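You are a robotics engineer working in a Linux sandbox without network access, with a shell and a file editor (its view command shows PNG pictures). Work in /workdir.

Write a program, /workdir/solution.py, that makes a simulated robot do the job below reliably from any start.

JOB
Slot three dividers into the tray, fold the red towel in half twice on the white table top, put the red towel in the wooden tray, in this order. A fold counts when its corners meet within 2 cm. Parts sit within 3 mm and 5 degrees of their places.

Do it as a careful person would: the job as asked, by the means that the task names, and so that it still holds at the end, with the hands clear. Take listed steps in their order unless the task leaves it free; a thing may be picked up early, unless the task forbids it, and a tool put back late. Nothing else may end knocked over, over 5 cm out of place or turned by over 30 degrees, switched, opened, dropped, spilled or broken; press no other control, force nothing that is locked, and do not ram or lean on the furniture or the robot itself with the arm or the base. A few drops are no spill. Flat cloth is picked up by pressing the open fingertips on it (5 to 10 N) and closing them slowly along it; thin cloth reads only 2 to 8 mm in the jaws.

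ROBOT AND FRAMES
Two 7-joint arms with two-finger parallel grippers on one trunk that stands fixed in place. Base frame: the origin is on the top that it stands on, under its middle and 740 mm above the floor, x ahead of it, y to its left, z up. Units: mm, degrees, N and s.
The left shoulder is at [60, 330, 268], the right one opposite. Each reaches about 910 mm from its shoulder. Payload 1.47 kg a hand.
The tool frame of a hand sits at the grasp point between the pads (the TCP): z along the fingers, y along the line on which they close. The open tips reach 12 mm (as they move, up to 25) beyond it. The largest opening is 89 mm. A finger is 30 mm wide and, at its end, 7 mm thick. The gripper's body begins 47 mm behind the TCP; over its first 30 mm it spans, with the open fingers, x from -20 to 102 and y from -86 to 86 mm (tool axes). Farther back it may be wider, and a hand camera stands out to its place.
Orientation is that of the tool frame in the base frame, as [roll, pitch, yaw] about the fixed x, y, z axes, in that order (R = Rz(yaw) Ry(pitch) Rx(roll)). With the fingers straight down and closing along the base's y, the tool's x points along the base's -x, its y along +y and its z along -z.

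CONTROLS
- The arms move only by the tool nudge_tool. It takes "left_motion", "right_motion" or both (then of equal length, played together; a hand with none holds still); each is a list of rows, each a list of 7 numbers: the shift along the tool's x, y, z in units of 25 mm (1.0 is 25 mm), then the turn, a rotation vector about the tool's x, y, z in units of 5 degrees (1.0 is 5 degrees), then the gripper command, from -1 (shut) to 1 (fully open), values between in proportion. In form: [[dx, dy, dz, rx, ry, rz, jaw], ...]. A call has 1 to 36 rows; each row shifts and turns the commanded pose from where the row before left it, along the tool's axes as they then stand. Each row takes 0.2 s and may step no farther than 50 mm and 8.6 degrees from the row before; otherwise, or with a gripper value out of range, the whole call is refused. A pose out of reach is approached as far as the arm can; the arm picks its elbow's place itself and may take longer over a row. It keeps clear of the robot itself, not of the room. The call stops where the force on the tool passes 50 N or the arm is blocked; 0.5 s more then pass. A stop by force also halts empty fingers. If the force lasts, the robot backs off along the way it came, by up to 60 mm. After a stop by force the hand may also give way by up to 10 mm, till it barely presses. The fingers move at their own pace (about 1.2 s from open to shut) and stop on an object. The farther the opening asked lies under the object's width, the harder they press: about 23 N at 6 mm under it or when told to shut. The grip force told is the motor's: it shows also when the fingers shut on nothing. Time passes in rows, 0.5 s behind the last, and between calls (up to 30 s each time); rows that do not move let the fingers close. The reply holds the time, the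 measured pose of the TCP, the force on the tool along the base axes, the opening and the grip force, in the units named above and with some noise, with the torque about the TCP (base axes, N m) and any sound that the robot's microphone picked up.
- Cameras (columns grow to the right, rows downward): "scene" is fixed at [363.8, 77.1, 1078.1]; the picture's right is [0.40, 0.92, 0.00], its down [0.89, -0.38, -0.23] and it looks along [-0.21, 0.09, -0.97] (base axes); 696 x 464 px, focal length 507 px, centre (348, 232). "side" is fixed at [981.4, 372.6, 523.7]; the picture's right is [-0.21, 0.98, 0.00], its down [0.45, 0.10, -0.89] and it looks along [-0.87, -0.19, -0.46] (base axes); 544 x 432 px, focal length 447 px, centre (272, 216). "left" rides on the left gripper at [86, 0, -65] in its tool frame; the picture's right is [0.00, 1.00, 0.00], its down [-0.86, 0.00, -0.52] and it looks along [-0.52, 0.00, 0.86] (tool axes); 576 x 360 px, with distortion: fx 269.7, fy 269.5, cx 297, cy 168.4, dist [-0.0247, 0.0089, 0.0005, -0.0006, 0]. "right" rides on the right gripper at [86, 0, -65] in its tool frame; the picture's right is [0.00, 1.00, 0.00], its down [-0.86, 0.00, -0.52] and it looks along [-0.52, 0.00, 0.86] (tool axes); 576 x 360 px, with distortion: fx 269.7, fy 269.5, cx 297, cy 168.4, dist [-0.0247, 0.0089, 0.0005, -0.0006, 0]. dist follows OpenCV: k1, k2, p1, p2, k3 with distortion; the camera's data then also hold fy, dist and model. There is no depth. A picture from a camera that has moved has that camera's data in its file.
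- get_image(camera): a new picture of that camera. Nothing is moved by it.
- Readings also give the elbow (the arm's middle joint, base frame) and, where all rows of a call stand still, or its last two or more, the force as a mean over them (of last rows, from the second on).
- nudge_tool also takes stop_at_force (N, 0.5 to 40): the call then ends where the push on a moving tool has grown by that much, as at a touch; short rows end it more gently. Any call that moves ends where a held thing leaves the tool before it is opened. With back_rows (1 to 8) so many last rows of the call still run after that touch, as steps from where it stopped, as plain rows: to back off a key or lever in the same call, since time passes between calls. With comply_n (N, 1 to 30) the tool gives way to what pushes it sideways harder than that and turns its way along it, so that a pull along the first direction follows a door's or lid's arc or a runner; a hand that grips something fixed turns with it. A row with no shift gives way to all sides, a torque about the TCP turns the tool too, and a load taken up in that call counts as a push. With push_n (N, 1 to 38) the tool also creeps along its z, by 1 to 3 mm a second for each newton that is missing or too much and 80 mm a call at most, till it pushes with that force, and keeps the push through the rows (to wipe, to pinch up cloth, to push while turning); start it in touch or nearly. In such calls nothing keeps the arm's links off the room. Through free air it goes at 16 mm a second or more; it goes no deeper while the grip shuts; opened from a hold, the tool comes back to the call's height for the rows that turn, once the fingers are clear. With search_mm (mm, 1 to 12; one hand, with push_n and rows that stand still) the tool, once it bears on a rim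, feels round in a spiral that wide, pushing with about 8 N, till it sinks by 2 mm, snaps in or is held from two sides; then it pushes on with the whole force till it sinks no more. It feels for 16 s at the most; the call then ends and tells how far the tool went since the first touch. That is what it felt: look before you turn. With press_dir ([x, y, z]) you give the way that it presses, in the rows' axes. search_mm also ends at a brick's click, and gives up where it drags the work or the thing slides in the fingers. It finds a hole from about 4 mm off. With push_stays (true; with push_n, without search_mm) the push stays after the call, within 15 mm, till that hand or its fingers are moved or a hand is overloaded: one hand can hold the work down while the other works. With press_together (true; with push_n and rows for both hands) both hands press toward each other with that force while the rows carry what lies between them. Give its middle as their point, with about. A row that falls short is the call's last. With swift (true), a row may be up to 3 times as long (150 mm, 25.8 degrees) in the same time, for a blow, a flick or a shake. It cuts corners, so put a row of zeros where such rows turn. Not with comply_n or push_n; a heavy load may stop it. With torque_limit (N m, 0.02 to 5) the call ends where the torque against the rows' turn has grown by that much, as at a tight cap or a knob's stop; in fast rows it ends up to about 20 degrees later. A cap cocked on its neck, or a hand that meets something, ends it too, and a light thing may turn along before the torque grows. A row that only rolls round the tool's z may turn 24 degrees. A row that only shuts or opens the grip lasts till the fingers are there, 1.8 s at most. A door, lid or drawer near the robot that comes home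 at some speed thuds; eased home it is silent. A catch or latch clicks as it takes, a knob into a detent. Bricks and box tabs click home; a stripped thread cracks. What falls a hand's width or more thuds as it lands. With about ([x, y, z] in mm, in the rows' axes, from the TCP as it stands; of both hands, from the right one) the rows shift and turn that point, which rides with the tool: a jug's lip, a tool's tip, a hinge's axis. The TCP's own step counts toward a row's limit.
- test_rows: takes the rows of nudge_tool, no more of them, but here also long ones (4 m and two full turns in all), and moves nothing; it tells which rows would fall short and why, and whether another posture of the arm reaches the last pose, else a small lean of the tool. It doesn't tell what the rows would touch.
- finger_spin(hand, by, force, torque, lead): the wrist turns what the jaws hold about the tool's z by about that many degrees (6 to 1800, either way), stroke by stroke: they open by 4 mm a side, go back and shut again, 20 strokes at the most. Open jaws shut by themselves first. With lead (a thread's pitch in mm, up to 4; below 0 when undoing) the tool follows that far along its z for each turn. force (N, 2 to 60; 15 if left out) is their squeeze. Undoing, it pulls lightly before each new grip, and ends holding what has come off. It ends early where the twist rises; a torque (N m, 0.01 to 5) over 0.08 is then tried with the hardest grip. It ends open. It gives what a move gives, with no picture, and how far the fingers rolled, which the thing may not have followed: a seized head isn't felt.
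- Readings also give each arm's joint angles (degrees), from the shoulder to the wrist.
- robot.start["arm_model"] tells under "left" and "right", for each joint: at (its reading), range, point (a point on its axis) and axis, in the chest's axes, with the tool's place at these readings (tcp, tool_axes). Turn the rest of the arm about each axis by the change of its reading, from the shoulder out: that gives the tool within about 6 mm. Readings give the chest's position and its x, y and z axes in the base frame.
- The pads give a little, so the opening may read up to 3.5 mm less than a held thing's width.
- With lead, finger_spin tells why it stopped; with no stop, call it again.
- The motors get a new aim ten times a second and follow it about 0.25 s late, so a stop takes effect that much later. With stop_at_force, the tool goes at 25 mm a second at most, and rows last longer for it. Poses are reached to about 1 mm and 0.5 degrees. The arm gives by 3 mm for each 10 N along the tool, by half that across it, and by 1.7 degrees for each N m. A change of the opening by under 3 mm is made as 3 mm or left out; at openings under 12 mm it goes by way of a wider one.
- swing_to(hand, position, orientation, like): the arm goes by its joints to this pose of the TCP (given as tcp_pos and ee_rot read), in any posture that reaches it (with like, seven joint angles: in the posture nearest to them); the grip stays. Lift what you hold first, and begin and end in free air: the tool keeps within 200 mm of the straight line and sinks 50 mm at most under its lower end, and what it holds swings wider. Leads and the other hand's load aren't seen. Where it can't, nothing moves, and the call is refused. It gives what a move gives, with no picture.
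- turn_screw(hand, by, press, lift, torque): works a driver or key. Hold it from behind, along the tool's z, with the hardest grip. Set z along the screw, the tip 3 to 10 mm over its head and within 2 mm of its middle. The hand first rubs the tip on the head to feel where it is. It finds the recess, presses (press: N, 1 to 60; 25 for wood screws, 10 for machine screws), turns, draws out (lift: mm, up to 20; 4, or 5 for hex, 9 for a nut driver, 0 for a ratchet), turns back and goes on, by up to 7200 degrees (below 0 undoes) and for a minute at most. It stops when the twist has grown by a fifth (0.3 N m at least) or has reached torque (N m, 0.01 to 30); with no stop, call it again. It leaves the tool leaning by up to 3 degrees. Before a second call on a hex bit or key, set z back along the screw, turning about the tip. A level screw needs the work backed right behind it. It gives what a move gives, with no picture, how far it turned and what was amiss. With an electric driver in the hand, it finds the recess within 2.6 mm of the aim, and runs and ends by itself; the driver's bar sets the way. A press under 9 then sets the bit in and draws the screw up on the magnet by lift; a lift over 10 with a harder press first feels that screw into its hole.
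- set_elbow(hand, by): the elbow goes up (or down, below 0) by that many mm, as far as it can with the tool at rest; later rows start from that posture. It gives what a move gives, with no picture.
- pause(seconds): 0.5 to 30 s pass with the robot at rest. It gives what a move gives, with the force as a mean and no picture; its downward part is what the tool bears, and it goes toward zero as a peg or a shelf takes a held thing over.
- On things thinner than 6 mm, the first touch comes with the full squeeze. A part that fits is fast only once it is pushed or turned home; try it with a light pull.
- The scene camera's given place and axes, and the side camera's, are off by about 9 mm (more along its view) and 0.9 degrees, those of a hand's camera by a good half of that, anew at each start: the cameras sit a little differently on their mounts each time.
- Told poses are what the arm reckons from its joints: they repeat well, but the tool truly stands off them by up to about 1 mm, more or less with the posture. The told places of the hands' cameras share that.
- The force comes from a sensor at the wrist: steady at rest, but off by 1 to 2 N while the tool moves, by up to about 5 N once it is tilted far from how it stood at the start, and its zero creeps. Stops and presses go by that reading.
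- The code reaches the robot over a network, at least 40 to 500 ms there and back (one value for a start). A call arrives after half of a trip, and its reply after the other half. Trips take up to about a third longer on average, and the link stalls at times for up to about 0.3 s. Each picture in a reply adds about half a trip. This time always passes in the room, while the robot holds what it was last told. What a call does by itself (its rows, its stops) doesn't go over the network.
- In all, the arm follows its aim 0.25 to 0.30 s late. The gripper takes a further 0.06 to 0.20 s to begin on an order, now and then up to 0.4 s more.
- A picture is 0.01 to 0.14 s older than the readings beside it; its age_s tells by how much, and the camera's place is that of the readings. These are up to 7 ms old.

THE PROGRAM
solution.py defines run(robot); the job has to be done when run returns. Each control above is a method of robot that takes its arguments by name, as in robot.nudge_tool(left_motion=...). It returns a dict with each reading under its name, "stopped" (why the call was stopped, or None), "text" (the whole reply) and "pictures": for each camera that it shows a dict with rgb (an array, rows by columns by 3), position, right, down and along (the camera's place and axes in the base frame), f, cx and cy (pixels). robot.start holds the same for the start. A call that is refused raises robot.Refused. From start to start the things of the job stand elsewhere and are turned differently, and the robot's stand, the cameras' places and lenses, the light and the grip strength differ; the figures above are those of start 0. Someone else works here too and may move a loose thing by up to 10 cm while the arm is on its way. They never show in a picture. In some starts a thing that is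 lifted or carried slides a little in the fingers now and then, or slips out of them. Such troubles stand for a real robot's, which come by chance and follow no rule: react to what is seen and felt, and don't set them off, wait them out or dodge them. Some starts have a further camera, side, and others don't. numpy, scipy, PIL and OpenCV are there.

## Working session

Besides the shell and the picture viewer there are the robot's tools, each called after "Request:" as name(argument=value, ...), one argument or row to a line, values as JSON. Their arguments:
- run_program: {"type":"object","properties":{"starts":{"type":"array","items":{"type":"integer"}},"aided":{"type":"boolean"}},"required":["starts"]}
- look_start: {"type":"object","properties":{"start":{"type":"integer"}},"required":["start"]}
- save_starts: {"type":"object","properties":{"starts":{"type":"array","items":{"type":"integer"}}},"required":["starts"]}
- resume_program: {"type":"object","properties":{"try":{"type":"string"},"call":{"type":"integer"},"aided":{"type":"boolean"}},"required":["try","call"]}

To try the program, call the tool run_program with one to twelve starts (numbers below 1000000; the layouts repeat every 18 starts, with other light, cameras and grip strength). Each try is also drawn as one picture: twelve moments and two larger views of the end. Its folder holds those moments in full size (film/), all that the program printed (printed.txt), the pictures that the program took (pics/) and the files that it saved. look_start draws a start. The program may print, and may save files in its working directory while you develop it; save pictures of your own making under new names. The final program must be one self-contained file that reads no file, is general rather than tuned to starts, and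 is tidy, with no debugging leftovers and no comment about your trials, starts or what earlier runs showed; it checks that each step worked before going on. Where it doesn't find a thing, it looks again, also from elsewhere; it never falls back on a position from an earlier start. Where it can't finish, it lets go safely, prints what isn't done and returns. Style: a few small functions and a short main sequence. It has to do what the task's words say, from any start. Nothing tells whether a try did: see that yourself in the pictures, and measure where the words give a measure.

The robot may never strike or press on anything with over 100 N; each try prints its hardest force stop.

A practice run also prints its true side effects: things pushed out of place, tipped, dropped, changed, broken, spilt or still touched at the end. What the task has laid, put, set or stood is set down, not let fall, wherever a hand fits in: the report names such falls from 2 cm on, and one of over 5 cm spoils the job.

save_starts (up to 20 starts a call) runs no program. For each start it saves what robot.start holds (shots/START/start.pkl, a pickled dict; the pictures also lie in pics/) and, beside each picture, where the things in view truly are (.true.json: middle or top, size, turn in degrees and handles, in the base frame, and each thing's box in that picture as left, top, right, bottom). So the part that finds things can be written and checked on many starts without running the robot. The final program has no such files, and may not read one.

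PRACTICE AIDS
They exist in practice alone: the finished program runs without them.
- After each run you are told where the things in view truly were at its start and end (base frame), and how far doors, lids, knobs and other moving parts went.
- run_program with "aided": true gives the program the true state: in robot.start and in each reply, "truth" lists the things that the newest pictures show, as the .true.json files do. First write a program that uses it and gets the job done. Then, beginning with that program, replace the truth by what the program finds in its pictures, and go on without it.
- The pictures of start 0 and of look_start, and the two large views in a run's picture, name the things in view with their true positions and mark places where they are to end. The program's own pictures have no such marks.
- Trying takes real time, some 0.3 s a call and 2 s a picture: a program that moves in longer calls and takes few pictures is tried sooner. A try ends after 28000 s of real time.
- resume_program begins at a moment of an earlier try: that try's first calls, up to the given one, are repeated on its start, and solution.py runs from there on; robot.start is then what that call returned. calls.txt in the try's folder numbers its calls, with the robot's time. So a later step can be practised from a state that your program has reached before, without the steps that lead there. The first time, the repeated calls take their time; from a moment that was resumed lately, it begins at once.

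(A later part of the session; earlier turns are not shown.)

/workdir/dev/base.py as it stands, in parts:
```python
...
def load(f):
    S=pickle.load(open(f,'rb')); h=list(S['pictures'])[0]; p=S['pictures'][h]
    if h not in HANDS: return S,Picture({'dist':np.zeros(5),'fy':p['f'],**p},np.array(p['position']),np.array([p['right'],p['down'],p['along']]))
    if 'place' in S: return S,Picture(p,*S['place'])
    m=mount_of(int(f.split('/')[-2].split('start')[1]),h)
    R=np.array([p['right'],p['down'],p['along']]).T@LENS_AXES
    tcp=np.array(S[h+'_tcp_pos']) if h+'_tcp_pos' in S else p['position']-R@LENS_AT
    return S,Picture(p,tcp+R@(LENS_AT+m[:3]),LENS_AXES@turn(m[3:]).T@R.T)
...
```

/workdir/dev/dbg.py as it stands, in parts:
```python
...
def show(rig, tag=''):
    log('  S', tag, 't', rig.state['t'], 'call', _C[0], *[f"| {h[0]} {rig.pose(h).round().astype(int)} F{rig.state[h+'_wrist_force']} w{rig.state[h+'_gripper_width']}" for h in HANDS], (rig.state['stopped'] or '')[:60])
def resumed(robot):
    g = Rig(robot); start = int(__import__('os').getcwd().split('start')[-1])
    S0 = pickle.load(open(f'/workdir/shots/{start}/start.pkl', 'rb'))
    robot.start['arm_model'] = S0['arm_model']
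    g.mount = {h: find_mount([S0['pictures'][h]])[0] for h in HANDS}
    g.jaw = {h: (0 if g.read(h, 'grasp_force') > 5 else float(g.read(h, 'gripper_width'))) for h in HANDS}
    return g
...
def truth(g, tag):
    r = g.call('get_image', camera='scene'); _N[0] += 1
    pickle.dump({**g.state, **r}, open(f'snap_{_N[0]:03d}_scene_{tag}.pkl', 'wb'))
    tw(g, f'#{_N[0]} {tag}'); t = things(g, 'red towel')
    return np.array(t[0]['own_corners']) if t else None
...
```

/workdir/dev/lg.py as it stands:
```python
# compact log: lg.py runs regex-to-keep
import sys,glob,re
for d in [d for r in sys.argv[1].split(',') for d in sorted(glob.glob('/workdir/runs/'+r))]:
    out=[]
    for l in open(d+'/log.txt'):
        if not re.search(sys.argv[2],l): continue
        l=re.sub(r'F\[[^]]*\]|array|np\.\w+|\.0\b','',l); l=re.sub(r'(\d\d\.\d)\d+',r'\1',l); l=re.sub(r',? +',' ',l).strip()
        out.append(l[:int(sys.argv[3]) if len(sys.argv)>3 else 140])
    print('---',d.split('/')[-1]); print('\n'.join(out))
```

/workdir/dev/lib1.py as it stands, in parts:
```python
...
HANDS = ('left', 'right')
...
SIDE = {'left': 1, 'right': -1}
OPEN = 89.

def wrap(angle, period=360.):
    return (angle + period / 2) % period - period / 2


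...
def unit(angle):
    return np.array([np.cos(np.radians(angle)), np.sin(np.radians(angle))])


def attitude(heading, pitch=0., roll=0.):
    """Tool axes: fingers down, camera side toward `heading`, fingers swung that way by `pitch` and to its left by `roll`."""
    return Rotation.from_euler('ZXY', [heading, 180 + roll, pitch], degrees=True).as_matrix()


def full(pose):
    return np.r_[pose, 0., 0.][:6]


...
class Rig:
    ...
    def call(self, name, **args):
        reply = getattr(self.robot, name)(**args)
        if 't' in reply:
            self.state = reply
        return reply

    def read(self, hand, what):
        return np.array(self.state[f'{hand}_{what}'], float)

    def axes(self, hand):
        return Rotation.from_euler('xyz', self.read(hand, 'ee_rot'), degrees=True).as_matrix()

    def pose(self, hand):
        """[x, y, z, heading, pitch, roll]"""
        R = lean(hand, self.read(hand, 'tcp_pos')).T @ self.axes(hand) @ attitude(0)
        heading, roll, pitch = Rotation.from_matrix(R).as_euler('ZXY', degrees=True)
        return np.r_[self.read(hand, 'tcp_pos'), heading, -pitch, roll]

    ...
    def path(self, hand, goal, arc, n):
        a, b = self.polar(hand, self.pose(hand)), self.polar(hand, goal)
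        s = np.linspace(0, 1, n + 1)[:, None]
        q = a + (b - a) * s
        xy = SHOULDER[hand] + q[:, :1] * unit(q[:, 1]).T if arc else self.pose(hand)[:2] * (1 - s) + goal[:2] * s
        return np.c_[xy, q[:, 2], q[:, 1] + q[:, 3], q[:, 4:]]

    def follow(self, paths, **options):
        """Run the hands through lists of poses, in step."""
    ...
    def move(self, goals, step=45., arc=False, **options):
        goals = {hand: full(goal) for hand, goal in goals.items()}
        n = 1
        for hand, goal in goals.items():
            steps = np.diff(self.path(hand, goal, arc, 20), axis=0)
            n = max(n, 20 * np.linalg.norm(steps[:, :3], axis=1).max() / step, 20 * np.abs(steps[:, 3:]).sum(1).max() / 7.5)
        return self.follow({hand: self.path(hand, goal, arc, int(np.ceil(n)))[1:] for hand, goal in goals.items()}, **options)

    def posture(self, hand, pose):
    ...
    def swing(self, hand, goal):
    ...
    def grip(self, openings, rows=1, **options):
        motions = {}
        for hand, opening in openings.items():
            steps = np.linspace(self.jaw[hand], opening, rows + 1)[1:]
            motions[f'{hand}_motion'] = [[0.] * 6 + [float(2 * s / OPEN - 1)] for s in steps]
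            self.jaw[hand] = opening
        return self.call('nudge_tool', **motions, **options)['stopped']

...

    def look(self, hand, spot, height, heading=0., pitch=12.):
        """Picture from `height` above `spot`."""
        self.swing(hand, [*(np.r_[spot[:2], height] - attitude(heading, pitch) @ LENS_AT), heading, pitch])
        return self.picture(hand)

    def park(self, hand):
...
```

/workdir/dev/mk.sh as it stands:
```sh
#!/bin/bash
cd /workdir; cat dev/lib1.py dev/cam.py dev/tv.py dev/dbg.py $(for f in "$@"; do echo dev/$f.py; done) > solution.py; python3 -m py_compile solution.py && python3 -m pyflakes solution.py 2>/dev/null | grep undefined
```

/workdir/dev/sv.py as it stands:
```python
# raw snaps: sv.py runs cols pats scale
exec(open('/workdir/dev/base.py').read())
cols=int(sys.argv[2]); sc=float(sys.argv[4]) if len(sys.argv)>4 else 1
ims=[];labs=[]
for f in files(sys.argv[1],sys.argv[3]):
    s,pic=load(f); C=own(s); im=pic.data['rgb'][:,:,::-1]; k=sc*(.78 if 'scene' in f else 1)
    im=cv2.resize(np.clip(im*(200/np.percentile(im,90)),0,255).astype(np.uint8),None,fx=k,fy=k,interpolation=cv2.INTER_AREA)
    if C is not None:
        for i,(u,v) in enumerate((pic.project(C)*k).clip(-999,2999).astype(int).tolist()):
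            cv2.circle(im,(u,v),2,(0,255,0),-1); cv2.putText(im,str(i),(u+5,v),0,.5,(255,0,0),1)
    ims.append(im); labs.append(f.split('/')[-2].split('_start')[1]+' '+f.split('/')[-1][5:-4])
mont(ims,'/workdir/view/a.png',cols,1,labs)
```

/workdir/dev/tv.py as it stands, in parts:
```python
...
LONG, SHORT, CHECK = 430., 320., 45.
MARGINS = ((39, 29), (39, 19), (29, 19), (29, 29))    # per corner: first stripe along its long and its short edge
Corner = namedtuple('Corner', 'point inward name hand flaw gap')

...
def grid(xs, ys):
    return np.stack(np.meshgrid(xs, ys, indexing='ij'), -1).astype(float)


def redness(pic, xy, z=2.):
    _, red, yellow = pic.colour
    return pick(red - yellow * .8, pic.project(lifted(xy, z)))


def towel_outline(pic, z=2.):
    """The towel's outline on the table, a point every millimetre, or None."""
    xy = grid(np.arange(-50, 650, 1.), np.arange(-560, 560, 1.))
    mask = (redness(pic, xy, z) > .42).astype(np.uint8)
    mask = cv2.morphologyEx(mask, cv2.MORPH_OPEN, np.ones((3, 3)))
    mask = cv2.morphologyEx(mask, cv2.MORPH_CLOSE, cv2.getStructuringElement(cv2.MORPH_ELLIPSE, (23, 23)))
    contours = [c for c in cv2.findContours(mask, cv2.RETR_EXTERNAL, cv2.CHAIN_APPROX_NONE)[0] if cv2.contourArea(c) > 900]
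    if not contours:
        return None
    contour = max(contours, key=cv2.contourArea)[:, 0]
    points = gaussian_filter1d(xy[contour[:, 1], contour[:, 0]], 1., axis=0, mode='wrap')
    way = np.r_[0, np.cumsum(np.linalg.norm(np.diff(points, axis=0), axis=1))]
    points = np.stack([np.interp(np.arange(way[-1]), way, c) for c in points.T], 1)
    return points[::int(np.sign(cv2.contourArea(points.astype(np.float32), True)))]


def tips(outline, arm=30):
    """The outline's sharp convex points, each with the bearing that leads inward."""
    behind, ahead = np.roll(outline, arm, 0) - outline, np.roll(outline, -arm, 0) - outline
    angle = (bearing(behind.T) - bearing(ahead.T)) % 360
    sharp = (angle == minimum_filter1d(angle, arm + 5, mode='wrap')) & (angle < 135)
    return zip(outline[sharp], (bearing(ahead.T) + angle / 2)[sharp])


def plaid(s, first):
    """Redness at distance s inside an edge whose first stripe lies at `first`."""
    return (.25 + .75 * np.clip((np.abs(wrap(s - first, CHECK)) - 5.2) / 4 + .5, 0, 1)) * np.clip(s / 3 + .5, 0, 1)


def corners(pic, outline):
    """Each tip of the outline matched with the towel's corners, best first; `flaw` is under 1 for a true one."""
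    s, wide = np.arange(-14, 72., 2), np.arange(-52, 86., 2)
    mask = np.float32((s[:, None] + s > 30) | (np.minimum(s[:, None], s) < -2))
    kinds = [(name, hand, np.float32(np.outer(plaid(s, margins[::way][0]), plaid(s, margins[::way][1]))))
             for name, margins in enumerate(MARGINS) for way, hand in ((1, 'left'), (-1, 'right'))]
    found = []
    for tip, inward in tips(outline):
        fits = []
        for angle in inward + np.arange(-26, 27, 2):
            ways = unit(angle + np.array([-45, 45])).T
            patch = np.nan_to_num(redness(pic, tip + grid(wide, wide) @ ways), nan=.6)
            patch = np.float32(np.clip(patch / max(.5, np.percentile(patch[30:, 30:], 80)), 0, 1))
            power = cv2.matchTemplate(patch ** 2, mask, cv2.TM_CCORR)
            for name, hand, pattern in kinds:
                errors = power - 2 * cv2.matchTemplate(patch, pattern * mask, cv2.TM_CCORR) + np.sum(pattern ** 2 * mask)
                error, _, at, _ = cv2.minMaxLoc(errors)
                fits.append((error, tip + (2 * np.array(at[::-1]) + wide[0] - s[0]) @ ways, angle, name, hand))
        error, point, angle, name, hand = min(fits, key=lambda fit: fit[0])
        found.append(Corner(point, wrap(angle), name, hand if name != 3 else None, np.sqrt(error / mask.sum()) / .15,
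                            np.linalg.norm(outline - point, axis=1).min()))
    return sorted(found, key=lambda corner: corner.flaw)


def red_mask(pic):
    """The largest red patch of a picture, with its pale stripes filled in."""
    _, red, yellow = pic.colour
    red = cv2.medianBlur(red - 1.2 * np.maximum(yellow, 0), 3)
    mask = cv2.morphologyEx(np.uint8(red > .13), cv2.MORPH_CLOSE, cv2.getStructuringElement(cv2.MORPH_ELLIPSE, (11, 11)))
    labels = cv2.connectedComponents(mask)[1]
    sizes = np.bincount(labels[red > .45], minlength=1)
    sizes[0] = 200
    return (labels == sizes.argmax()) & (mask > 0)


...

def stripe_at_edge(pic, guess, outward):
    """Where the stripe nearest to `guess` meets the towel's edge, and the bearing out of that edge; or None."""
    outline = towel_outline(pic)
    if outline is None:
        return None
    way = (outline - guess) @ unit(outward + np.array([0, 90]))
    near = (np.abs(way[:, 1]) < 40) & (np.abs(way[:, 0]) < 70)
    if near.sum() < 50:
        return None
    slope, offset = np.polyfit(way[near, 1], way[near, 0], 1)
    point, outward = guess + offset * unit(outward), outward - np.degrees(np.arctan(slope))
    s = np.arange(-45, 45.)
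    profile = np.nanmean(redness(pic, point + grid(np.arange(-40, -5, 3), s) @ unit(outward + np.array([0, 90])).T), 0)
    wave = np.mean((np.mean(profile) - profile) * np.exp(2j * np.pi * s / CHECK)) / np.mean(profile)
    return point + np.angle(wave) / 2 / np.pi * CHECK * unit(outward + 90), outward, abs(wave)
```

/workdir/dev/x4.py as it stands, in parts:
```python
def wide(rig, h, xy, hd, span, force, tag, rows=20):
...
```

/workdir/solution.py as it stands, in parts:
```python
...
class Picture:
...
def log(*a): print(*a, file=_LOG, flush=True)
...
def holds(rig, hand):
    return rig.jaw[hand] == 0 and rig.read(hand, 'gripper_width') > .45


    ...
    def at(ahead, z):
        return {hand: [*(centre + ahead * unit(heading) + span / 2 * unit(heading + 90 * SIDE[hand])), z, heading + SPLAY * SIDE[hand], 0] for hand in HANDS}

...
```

```bash
cd /workdir; python3 dev/lg.py '05[01]_start8' 'VARI|SHORT|STOP|S pinched|S laid|T #(2|4|7|8|9) |Error' 130; python3 dev/sv.py '05[01]_start8' 3 hang,left_pinched,009_left 0.8
```

```text
--- 050_start8
VARIANT 0
S pinched t 336.3 call 8 | l [323 155 42 0 0 0] w3.9 | r [ 320 -480 400 0 10 0] w59.6
T #2 pinched t 336.3 call 9 ([[415 25 2] [401 276 3] [405 286 1] [416 29 1]] 0.39 50)
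T #4 up t 340.5 call 12 ([[404 123 73] [364 175 74] [391 152 62] [406 146 75]] 0.09 238)
T #7 over t 357.1 call 22 ([[390 -26 23] [364 39 25] [389 13 14] [401 1 25]] 0.1 189)
T #8 laid t 366 call 26 ([[416 178 2] [368 192 1] [418 187 1] [414 179 1]] 0.24 48)
T #9 run t 378.3 call 31 ([[416 178 2] [368 192 1] [418 186 1] [414 179 1]] 0.26 37)
--- 051_start8
VARIANT 1
S pinched t 336.3 call 8 | l [353 156 41 0 -1 0] w3.1 | r [ 320 -480 400 0 10 0] w59.6
T #2 pinched t 336.3 call 9 ([[441 53 3] [429 268 3] [431 279 1] [439 52 1]] 0.42 49)
T #4 up t 340.5 call 12 ([[436 143 95] [406 170 79] [410 169 60] [414 171 84]] 0.1 236)
T #7 over t 353 call 20 ([[437 9 50] [407 35 34] [410 34 15] [414 37 40]] 0.1 191)
T #8 laid t 362.3 call 24 ([[445 206 2] [419 201 1] [417 176 2] [435 196 1]] 0.22 48)
T #9 run t 370.1 call 29 ([[445 205 2] [419 200 2] [417 175 2] [435 195 1]] 0.25 39)
```

View /workdir/view/a.png

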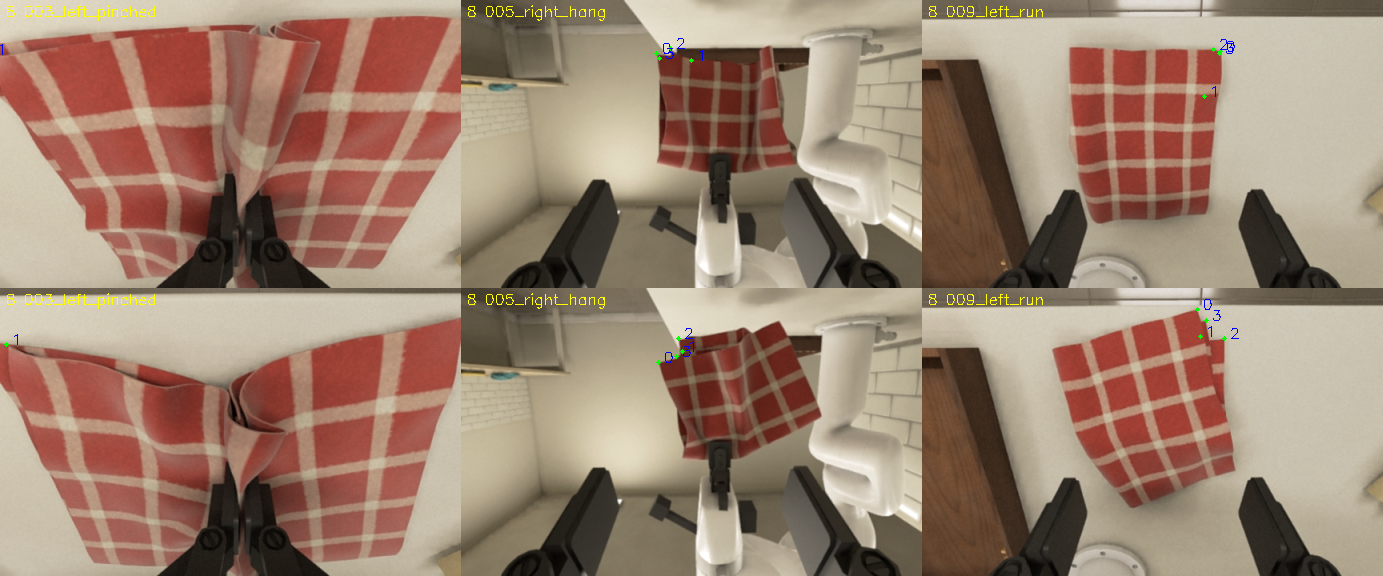

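```bash
cd /workdir; cat > dev/x14.py <<'E'
@guarded
def run(robot):
    rig = resumed(robot); hand = 'left'
    C = truth(rig, 'start')
    for mode in ('z2', 'z0', 1.5, 5):
        p = C[1, :2] + [-22, -35]; q = p + [0, 22]
        rig.jaw[hand] = 0
        rig.swing(hand, [*p, 80, 0, 0]); rig.grip({hand: 0})
        rig.move({hand: [*p, 45, 0, 0]}, step=25)
        if isinstance(mode, str):
            z = 25 + 4 + int(mode[1])
            rig.move({hand: [*p, z, 0, 0]}, step=3); rig.call('pause', seconds=.6); show(rig, 'touch')
            rig.move({hand: [*q, z, 0, 0]}, step=4)
        else:
            rig.move({hand: [*p, 20, 0, 0]}, step=2, stop_at_force=1.5); z = rig.pose(hand)[2]; show(rig, 'touch')
            rig.move({hand: [*q, z, 0, 0]}, step=4, push_n=mode)
        show(rig, 'rubbed')
        rig.move({hand: [*q, 70, 0, 0]}, step=15); C = truth(rig, str(mode))
    rig.grip({hand: OPEN}); rig.look(hand, [400, 110], 240)
E
dev/mk.sh tow xl x14
```

```text
(no output)
```

Request:
resume_program(
  try="047_start8",
  call=209,
  aided=true,
)

```text
start 8: the program ran to its end; ended at 429 s after 34 calls; force stops 0; side effects: none; picture: runs/052_start8/film.png
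truly, at the start (base frame, mm): tray divider middle [262.0, -159.0, 30.0], turned 145.0 degrees; tray divider middle [284.0, -126.0, 30.0], turned 145.0 degrees; tray divider middle [307.0, -93.0, 30.0], turned 145.0 degrees; red towel middle [210.0, 162.0, 20.0], its own corners [[270.0, 258.0, 1.0], [165.0, 260.0, 3.0], [83.0, 53.0, 1.0], [297.0, 104.0, 1.0]], 28% lying open; white table top top [100.0, 200.0, 0.0], turned 90.0 degrees; wooden tray top [274.0, 550.0, 6.0], turned 90.0 degrees; wooden tray middle [222.0, 550.0, 20.0], turned 90.0 degrees; slotted block middle [284.0, -126.0, 11.0], turned 145.0 degrees
truly, at the end (base frame, mm): tray divider middle [266.0, -165.0, 30.0], turned 147.0 degrees; tray divider middle [288.0, -131.0, 30.0], turned 147.0 degrees; tray divider middle [314.0, -100.0, 30.0], turned 147.0 degrees; red towel middle [335.0, 105.0, 4.0], its own corners [[418.0, 186.0, 1.0], [421.0, 198.0, 1.0], [425.0, 195.0, 6.0], [414.0, 193.0, 5.0]], 27% lying open; white table top top [100.0, 200.0, 0.0], turned 90.0 degrees; wooden tray top [274.0, 550.0, 6.0], turned 90.0 degrees; slotted block middle [288.0, -132.0, 11.0], turned 147.0 degrees
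```

```bash
cd /workdir; cut -c1-110 runs/052_start8/log.txt
```

```text
  T #1 start t 387.4 call 1 ([[428, 111, 1], [431, 101, 6], [437, 117, 4], [426, 119, 4]], 0.26, 23.0)
  S touch t 395.4 call 6 | l [409  66  31   0   0   0] F[0.5, 0.6, 0.2] w0.0 | r [ 320 -480  400    0   10    
  S rubbed t 397.2 call 7 | l [409  88  31   0   0   0] F[0.3, 0.1, -0.1] w0.0 | r [ 320 -480  400    0   10  
  T #2 z2 t 398.5 call 9 ([[425, 121, 1], [426, 118, 6], [434, 127, 4], [423, 128, 4]], 0.26, 22.0)
  S touch t 404.8 call 14 | l [404  82  29   0   0   0] F[0.8, 1.0, 1.4] w0.0 | r [ 320 -480  400    0   10   
  S rubbed t 406.6 call 15 | l [405 105  29   0   0   0] F[0.5, -0.4, 2.9] w0.0 | r [ 320 -480  400    0   10 
  T #3 z0 t 407.9 call 17 ([[423, 143, 1], [423, 141, 6], [431, 151, 4], [420, 151, 5]], 0.26, 21.0)
  S touch t 413.6 call 21 | l [402 106  30   0   0   0] F[0.8, 0.5, 1.8] w0.0 | r [ 320 -480  400    0   10   
  S rubbed t 415.4 call 22 | l [400 128  30   0   0   0] F[0.6, -0.5, 1.3] w0.0 | r [ 320 -480  400    0   10 
  T #4 1.5 t 416.7 call 24 ([[419, 165, 1], [421, 168, 6], [427, 173, 3], [415, 172, 4]], 0.27, 21.0)
  S touch t 422.5 call 28 | l [400 133  30   0   0   0] F[0.6, 0.2, 1.6] w0.0 | r [ 320 -480  400    0   10   
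  S rubbed t 424.4 call 29 | l [400 154  29   0   0   0] F[0.5, -1.3, 5.5] w0.0 | r [ 320 -480  400    0   10 
  T #5 5 t 425.6 call 31 ([[418, 186, 1], [421, 198, 1], [425, 195, 6], [414, 193, 5]], 0.27, 20.0)
  T #6 run t 429.2 call 34 ([[418, 186, 1], [421, 198, 1], [425, 195, 6], [414, 193, 5]], 0.27, 20.0)
```

```bash
cd /workdir; python3 - <<'E'
import pickle,numpy as np,json,glob
for st in range(18):
    T={}
    for f in glob.glob(f'shots/{st}/pics/*.true.json'):
        j=json.load(open(f)); j=j if isinstance(j,list) else j.get('things',j)
        for t in j:
            if 'centre' in t and t['name']!='tray divider': T[t['name']]=t
    b=T.get('slotted block'); w=T.get('red towel'); tr=T.get('wooden tray')
    print(st,'block',b and (b['centre'][:2],b.get('yaw',b.get('turn'))),'towel',w and (w['centre'][:2],w['lies_open']),'tray',tr and tr['centre'][:2])
print(b,tr)
E
sed -n 1,40p dev/t6.py; cat dev/t7.py
```

```text
0 block ([281.0, -140.0], 178.0) towel ([234.0, 113.0], 0.28) tray [222.0, 550.0]
1 block ([242.0, 169.0], -15.0) towel ([175.0, -136.0], 0.31) tray [178.0, -550.0]
2 block None towel ([188.0, -98.0], 0.25) tray [178.0, -550.0]
3 block ([267.0, -220.0], 168.0) towel ([214.0, 59.0], 0.3) tray [222.0, 550.0]
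4 block ([159.0, 138.0], -3.0) towel ([282.0, -118.0], 0.23) tray [178.0, -550.0]
5 block ([175.0, 145.0], 5.0) towel ([281.0, -111.0], 0.25) tray [178.0, -550.0]
6 block None towel ([271.0, -126.0], 0.22) tray [178.0, -550.0]
7 block None towel ([226.0, -143.0], 0.26) tray [178.0, -550.0]
8 block ([284.0, -126.0], 145.0) towel ([210.0, 162.0], 0.28) tray [222.0, 550.0]
9 block ([308.0, -110.0], 160.0) towel ([235.0, 147.0], 0.27) tray [222.0, 550.0]
10 block ([301.0, -112.0], 173.0) towel ([234.0, 74.0], 0.26) tray [222.0, 550.0]
11 block ([226.0, 186.0], -19.0) towel ([187.0, -97.0], 0.26) tray [178.0, -550.0]
12 block ([248.0, 214.0], -23.0) towel ([256.0, -124.0], 0.3) tray [178.0, -550.0]
13 block ([315.0, -139.0], -177.0) towel ([181.0, 156.0], 0.26) tray [222.0, 550.0]
14 block None towel ([225.0, -77.0], 0.29) tray [178.0, -550.0]
15 block None towel ([183.0, -121.0], 0.31) tray [178.0, -550.0]
16 block ([184.0, 96.0], -27.0) towel ([237.0, -160.0], 0.27) tray [178.0, -600.0]
17 block ([312.0, -229.0], 165.0) towel ([182.0, 146.0], 0.26) tray [222.0, 550.0]
{'name': 'slotted block', 'centre': [312.0, -229.0, 11.0], 'size': [80.0, 120.0, 22.0], 'yaw': 165.0, 'tilt': 0, 'foot_top_z': [0.0, 22.0]} {'name': 'wooden tray', 'centre': [222.0, 550.0, 20.0], 'size': [216.0, 376.0, 40.0], 'yaw': 90.0, 'tilt': 0, 'foot_top_z': [0.0, 40.0], 'box': [345, -25, 607, 79]}
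__name__='x'
exec(open('/workdir/dev/t4.py').read())
V=[]
for run in sorted(glob.glob('runs/00[67]_*')):
    st=int(run.split('start')[1]); S0=pickle.load(open(f'shots/{st}/start.pkl','rb'))
    fs=sorted(glob.glob(run+'/snap_*'))
    T=[t for f in fs for t in pickle.load(open(f,'rb')).get('truth',[]) if t['name']=='wooden tray' and 'centre' in t][0]
    h='left' if T['centre'][1]>0 else 'right'
    m,share=find_mount([S0['pictures'][h],pickle.load(open([f for f in fs if h+'_survey' in f][0],'rb'))['pictures'][h]])
    for f in fs:
        if h not in f or not any(k in f for k in ('survey','_tray','slot0')): continue
        S=pickle.load(open(f,'rb'))
        if h+'_tcp_pos' not in S: S[h+'_tcp_pos']=S['pictures'][h]['position']-np.array([S['pictures'][h][k] for k in ('right','down','along')]).T@LENS_AXES@LENS_AT
        V.append((run,f,S,h,m,np.r_[T['centre'][:2],20.]))
def model(v):
    run,f,S,h,m,c=v
    E=along(box_outline(mk(S,h,m),c,np.eye(3),[376,216,40]),6)/[376,216,40]
    return lambda q: mk(S,h,m+q[:6]).project(c+[0,0,q[8]/2]+E*([376,216,40]+q[6:9]))
views=[(np.log(mk(*v[2:5]).gray+5)*40,model(v)) for v in V]
for prior in ([1,50,1,50,1,50,.1,.1,50],[1,50,1,50,1,50,50,50,50],[50,50,50,50,50,50,.1,.1,50]):
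    q,sh=fit_edges(views,np.zeros(9),(2.5,1.5),np.array(prior),4); print(q,sh)
    out=[]
    for v,(im,_) in zip(V,views):
        run,f,S,h,m,c=v; pic=mk(S,h,m+q[:6]); size=[376,216,40]+q[6:9]
        E=along(box_outline(pic,c,np.eye(3),size),4)
        p,s=fit_edges([(im,lambda p: pic.project(c+np.r_[p[:2],0]+E@turn([0,0,p[2]]).T))],np.zeros(3),(2.5,1.5),0,4)
        out.append(np.r_[p,s])
    out=np.array(out)
    for k in ('survey','_tray','slot0'):
      for h in HANDS:
        sel=[k in v[1] and v[3]==h for v in V]; print('  ',k,h,out[sel].mean(0),out[sel].std(0))
exec(open('/workdir/dev/t6.py').read().split('def model')[0])
R=[]
for v in V:
    run,f,S,h,m,c=v; pic=mk(S,h,m); row=[]
    for a,b in (([-188,-108],[-188,108]),([188,108],[188,-108]),([-188,108],[188,108]),([188,-108],[-188,-108])):
        seg=np.array([[[*a,20.],[*b,20.]]]); E=along(seg,4)+c; u,w=pic.project(E); n=normals(u,w)
        out=np.r_[np.array(a)+b,0]/np.linalg.norm(np.array(a)+b)
        if (pic.project(E[0]+out)-u)[5]@n[5]<0: n=-n
        if (pic.position-E[0,0])@out>0: row.append(np.nan); continue
        U,sl=steepest(pic.gray,u,n,2.5); ok=sl>6
        row.append(np.median((pic.hit(U[ok],40)-E[0][ok])@out) if ok.sum()>10 else np.nan)
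    R.append(row)
R=np.array(R)
for k in ('survey','_tray','slot0'):
    for h in HANDS:
        sel=[k in v[1] and v[3]==h for v in V]; print(k,h,np.nanmean(R[sel],0),np.nanstd(R[sel],0),'len',R[sel][:,:2].sum(1),'wid',R[sel][:,2:].sum(1))
```

```bash
cd /workdir; python3 - <<'E'
s=open('dev/lib1.py').read()
s=s.replace('''    def axes(self, hand):
''','''    def holds(self, hand):
        return self.jaw[hand] == 0 and self.read(hand, 'gripper_width') > .45

    def holders(self):
        return [hand for hand in HANDS if self.holds(hand)]

    def axes(self, hand):
''')
s=s.replace('''        goals = {hand: full(goal) for hand, goal in goals.items()}
        n = 1
        for hand, goal in goals.items():
            steps = np.diff(self.path(hand, goal, arc, 20), axis=0)
            n = max(n, 20 * np.linalg.norm(steps[:, :3], axis=1).max() / step, 20 * np.abs(steps[:, 3:]).sum(1).max() / 7.5)
        return self.follow({hand: self.path(hand, goal, arc, int(np.ceil(n)))[1:] for hand, goal in goals.items()}, **options)
''','''        """Move hands to their goals together, straight or round their shoulders; tells whether they got there."""
        goals = {hand: full(goal) for hand, goal in goals.items()}
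        for _ in range(3):
            legs = np.concatenate([np.diff(self.path(hand, goal, arc, 20), axis=0) for hand, goal in goals.items()])
            n = int(20 * max(np.linalg.norm(legs[:, :3], axis=1).max() / step, np.abs(legs[:, 3:]).sum(1).max() / 7.5)) + 1
            holding = self.holders()
            stopped = self.follow({hand: self.path(hand, goal, arc, n)[1:] for hand, goal in goals.items()}, **options)
            if not stopped or 'left the tool' not in stopped or self.holders() != holding:
                break
        return not stopped and all(np.linalg.norm(self.pose(hand)[:3] - goal[:3]) < 15 for hand, goal in goals.items())

    def shift(self, hand, z, step=30., **options):
        pose = self.pose(hand)
        pose[2] = z
        return self.move({hand: pose}, step, **options)
''')
s=s.replace('''    def look(self, hand, spot, height, heading=0., pitch=12.):
        """Picture from `height` above `spot`."""
''','''    def look(self, hand, spot, height, heading=0., pitch=12.):
        """Picture from `height` above `spot`, between the open fingers."""
        if self.jaw[hand] != OPEN:
            self.grip({hand: OPEN})
''')
open('dev/lib1.py','w').write(s)

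s=open('dev/tv.py').read()
i=s.index('def stripe_at_edge')
s=s[:i]+'''def stripe_place(profile, s):
    """Where a profile of redness, sampled at the places s, has its pale stripes; and how clear they are."""
    wave = np.mean((np.mean(profile) - profile) * np.exp(2j * np.pi * s / CHECK)) / np.mean(profile)
    return np.angle(wave) / 2 / np.pi * CHECK, abs(wave)


def stripe_at_edge(pic, guess, outward):
    """Where the stripe nearest to `guess` meets the towel's edge, and the bearing out of that edge; or None."""
    way = (towel_outline(pic) - guess) @ quadrant(outward)
    near = (np.abs(way[:, 1]) < 40) & (np.abs(way[:, 0]) < 70)
    if near.sum() < 50:
        return None
    slope, offset = np.polyfit(way[near, 1], way[near, 0], 1)
    point, outward = guess + offset * unit(outward), outward - np.degrees(np.arctan(slope))
    s = np.arange(-CHECK, CHECK)
    place, clear = stripe_place(redness(pic, point + grid(np.arange(-40, -5, 3), s) @ quadrant(outward).T).mean(0), s)
    log('stripe', guess, point, outward, place, clear) #D
    return (point + place * unit(outward + 90), outward) if clear > .12 else None


def rectangle(outline):
    """Middle, heading and size of the smallest rectangle round an outline, and the share of it that is filled."""
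    heading = wrap(cv2.minAreaRect(np.float32(outline))[2], 90)
    low, high = np.percentile(outline @ quadrant(heading), [8, 92], axis=0)
    return quadrant(heading) @ (low + high) / 2, heading, high - low, cv2.contourArea(np.float32(outline)) / np.prod(high - low)


def corner_stack(pic, ways, name, z):
    """The folded towel's outer corner toward two ways (columns), and how far short of it corner `name` lies on top."""
    way = towel_outline(pic, z) @ ways
    tip = way[way.sum(1).argmax()]
    edges = way[np.linalg.norm(way - tip, axis=1) < 35].max(0)
    s = np.arange(CHECK) + 14
    patch = redness(pic, (edges - grid(s, s)) @ ways.T, z)
    return ways @ edges, np.array([stripe_place(patch.mean(1 - i), s - MARGINS[name][i] - 14)[0] + 14 for i in (0, 1)])
'''
s=s.replace('''    """The towel's outline on the table, a point every millimetre, or None."""
    xy = grid(np.arange(-50, 650, 1.), np.arange(-560, 560, 1.))''','''    """The towel's outline at height z, a point every millimetre."""
    xy = grid(np.arange(-100, 650, 1.), np.arange(-760, 760, 1.))''')
s=s.replace('''    if not contours:
        return None
''','''    if not contours:
        raise Setback('the towel is not in view')
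''')
s=s.replace("Corner = namedtuple('Corner', 'point inward name hand flaw gap')","Corner = namedtuple('Corner', 'point inward name flaw')")
s=s.replace('''def corners(pic, outline):
    """Each tip of the outline matched with the towel's corners, best first; `flaw` is under 1 for a true one."""''','''def corner_near(pic, spot):
    """The tip of the outline near a spot that best matches one of the towel's corners; `flaw` is under 1 for a true one."""''')
s=s.replace('''    kinds = [(name, hand, np.float32(np.outer(plaid(s, margins[::way][0]), plaid(s, margins[::way][1]))))
             for name, margins in enumerate(MARGINS) for way, hand in ((1, 'left'), (-1, 'right'))]
    found = []
    for tip, inward in tips(outline):
        fits = []
        for angle in inward + np.arange(-26, 27, 2):
            ways = unit(angle + np.array([-45, 45])).T
''','''    kinds = [(name, np.float32(np.outer(*[plaid(s, first) for first in margins[::SIDE[hand]]]))) for name, margins in enumerate(MARGINS)]
    found = [Corner(spot, 0, 0, np.inf)]
    for tip, inward in tips(towel_outline(pic)):
        for angle in inward + np.arange(-26, 27, 2) if np.linalg.norm(tip - spot) < 70 else ():
            ways = quadrant(angle - 45).T
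''').replace("def corner_near(pic, spot):","def corner_near(pic, spot, hand):")
s=s.replace('''            for name, hand, pattern in kinds:''','''            for name, pattern in kinds:''')
i=s.index("                fits.append("); j=s.index("def red_mask")
s=s[:i]+'''                point = tip + (2 * np.array(at[::-1]) + wide[0] - s[0]) @ ways
                found.append(Corner(point, wrap(angle), name, np.sqrt(max(error, 0) / mask.sum()) / .15))
    return min(found, key=lambda corner: corner.flaw)


'''+s[j:]
open('dev/tv.py','w').write(s)

s=open('dev/lib1.py').read()
s=s.replace('''def attitude(''','''def quadrant(angle):
    """A way and the way to its left, as columns."""
    return unit(angle + np.array([0, 90]))


def attitude(''',1)
s=s.replace('''def wrap(''','''class Setback(Exception):
    """A step that didn't work out."""


def need(condition, otherwise):
    if not condition:
        raise Setback(otherwise)


def wrap(''',1)
open('dev/lib1.py','w').write(s)
E
grep -n "cam_\|def corners" dev/*.py | head; python3 dev/lg.py '033_start*' 'corners|close|spots' 150 | head -30; sed -n 1,200p runs/033_start8/solution.py >/dev/null; grep -n "def pinch_corner" -A22 runs/033_start8/solution.py
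```

```text
dev/tow.py:45:def corners_in(pic):
dev/tow2.py:45:def corners_in(pic):
dev/tv_old.py:65:def corners(pic, outline, debug=None):
dev/vis1.py:62:def corners(pic, outline, size=62):
--- 033_start10
corners []
spots {'left': ([386.7 207.8]) 'right': None}
close [([391 205] 171 3 None 0.71 2)]
close [([416 310] -133 1 'left' 0.68 3)]
close [([439 3] 138 0 'right' 0.57 3)]
--- 033_start12
corners [([410 -77] 169 0 'left' 1.25 16)]
spots {'left': ([409.4 -60.3]) 'right': ([ 360.6 -237. ])}
close [([425 -49] -176 1 'right' 0.67 2)]
close [([415 -16] -131 0 'left' 0.99 9)]
close [([444 -324] 140 1 'right' 0.68 1)]
--- 033_start2
corners []
spots {'left': None 'right': ([ 349.2 -197.9])}
close [([357 -237] 166 1 'left' 2.12 13)]
--- 033_start5
corners [([279 61] -76 2 'left' 1.1 6) ([359 12] -167 3 None 1.32 11)]
spots {'left': None 'right': None}
--- 033_start8
corners [([262 311] -122 2 'left' 1.41 26)]
spots {'left': ([392.  215.9]) 'right': ([395.3 96.9])}
close [([426 76] -175 1 'left' 0.74 16)]
close [([427 336] -136 2 'left' 0.59 0)]
close [([432 25] 136 3 None 0.55 15)]
--- 033_start9
corners [([312 271] -127 0 'right' 1.41 19)]
spots {'left': ([364.9 237.9]) 'right': ([400.7 78.5])}
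close [([422 65] 179 1 'left' 0.66 1)]
close [([445 356] -131 2 'left' 0.69 0)]
629:def pinch_corner(rig, hand, spot):
630-    """Pinch up a pleat along the short edge at a corner; gives how far the corner lies from it along both edges."""
631-    for span, force in ((38, 7), (44, 9), (50, 10)):
632-        corner = find_corner(rig, hand, spot)
633-        if corner is None:
634-            return None
635-        spot, heading = corner.point, wrap(corner.inward + 180 + 45 * SIDE[hand])
636-        inset = np.array([20, 10 + span / 2]) + .7 * max(0, corner.gap - 5)
637-        if pinch(rig, hand, spot - inset[0] * unit(heading) + inset[1] * unit(heading + 90 * SIDE[hand]), heading, span, force):
638-            return inset + [0, span / 2]
639-
640-
641-def take_edge(rig, middle):
642-    spots = {hand: free_corner(rig, hand) for hand in HANDS}
643-    log('spots', spots)
644-    keeper = max(HANDS, key=lambda hand: 0 if spots[hand] is None else spots[hand][0])
645-    taker = OTHER[keeper]
646-    if spots[keeper] is None:
647-        return False
648-    rig.move({taker: [230, middle + SIDE[taker] * 130, 100, 85 * SIDE[taker], 0]}, step=20)
649-    let_go(rig, taker)
650-    return pinch_corner(rig, taker, spots[keeper]) is not None
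651-
```

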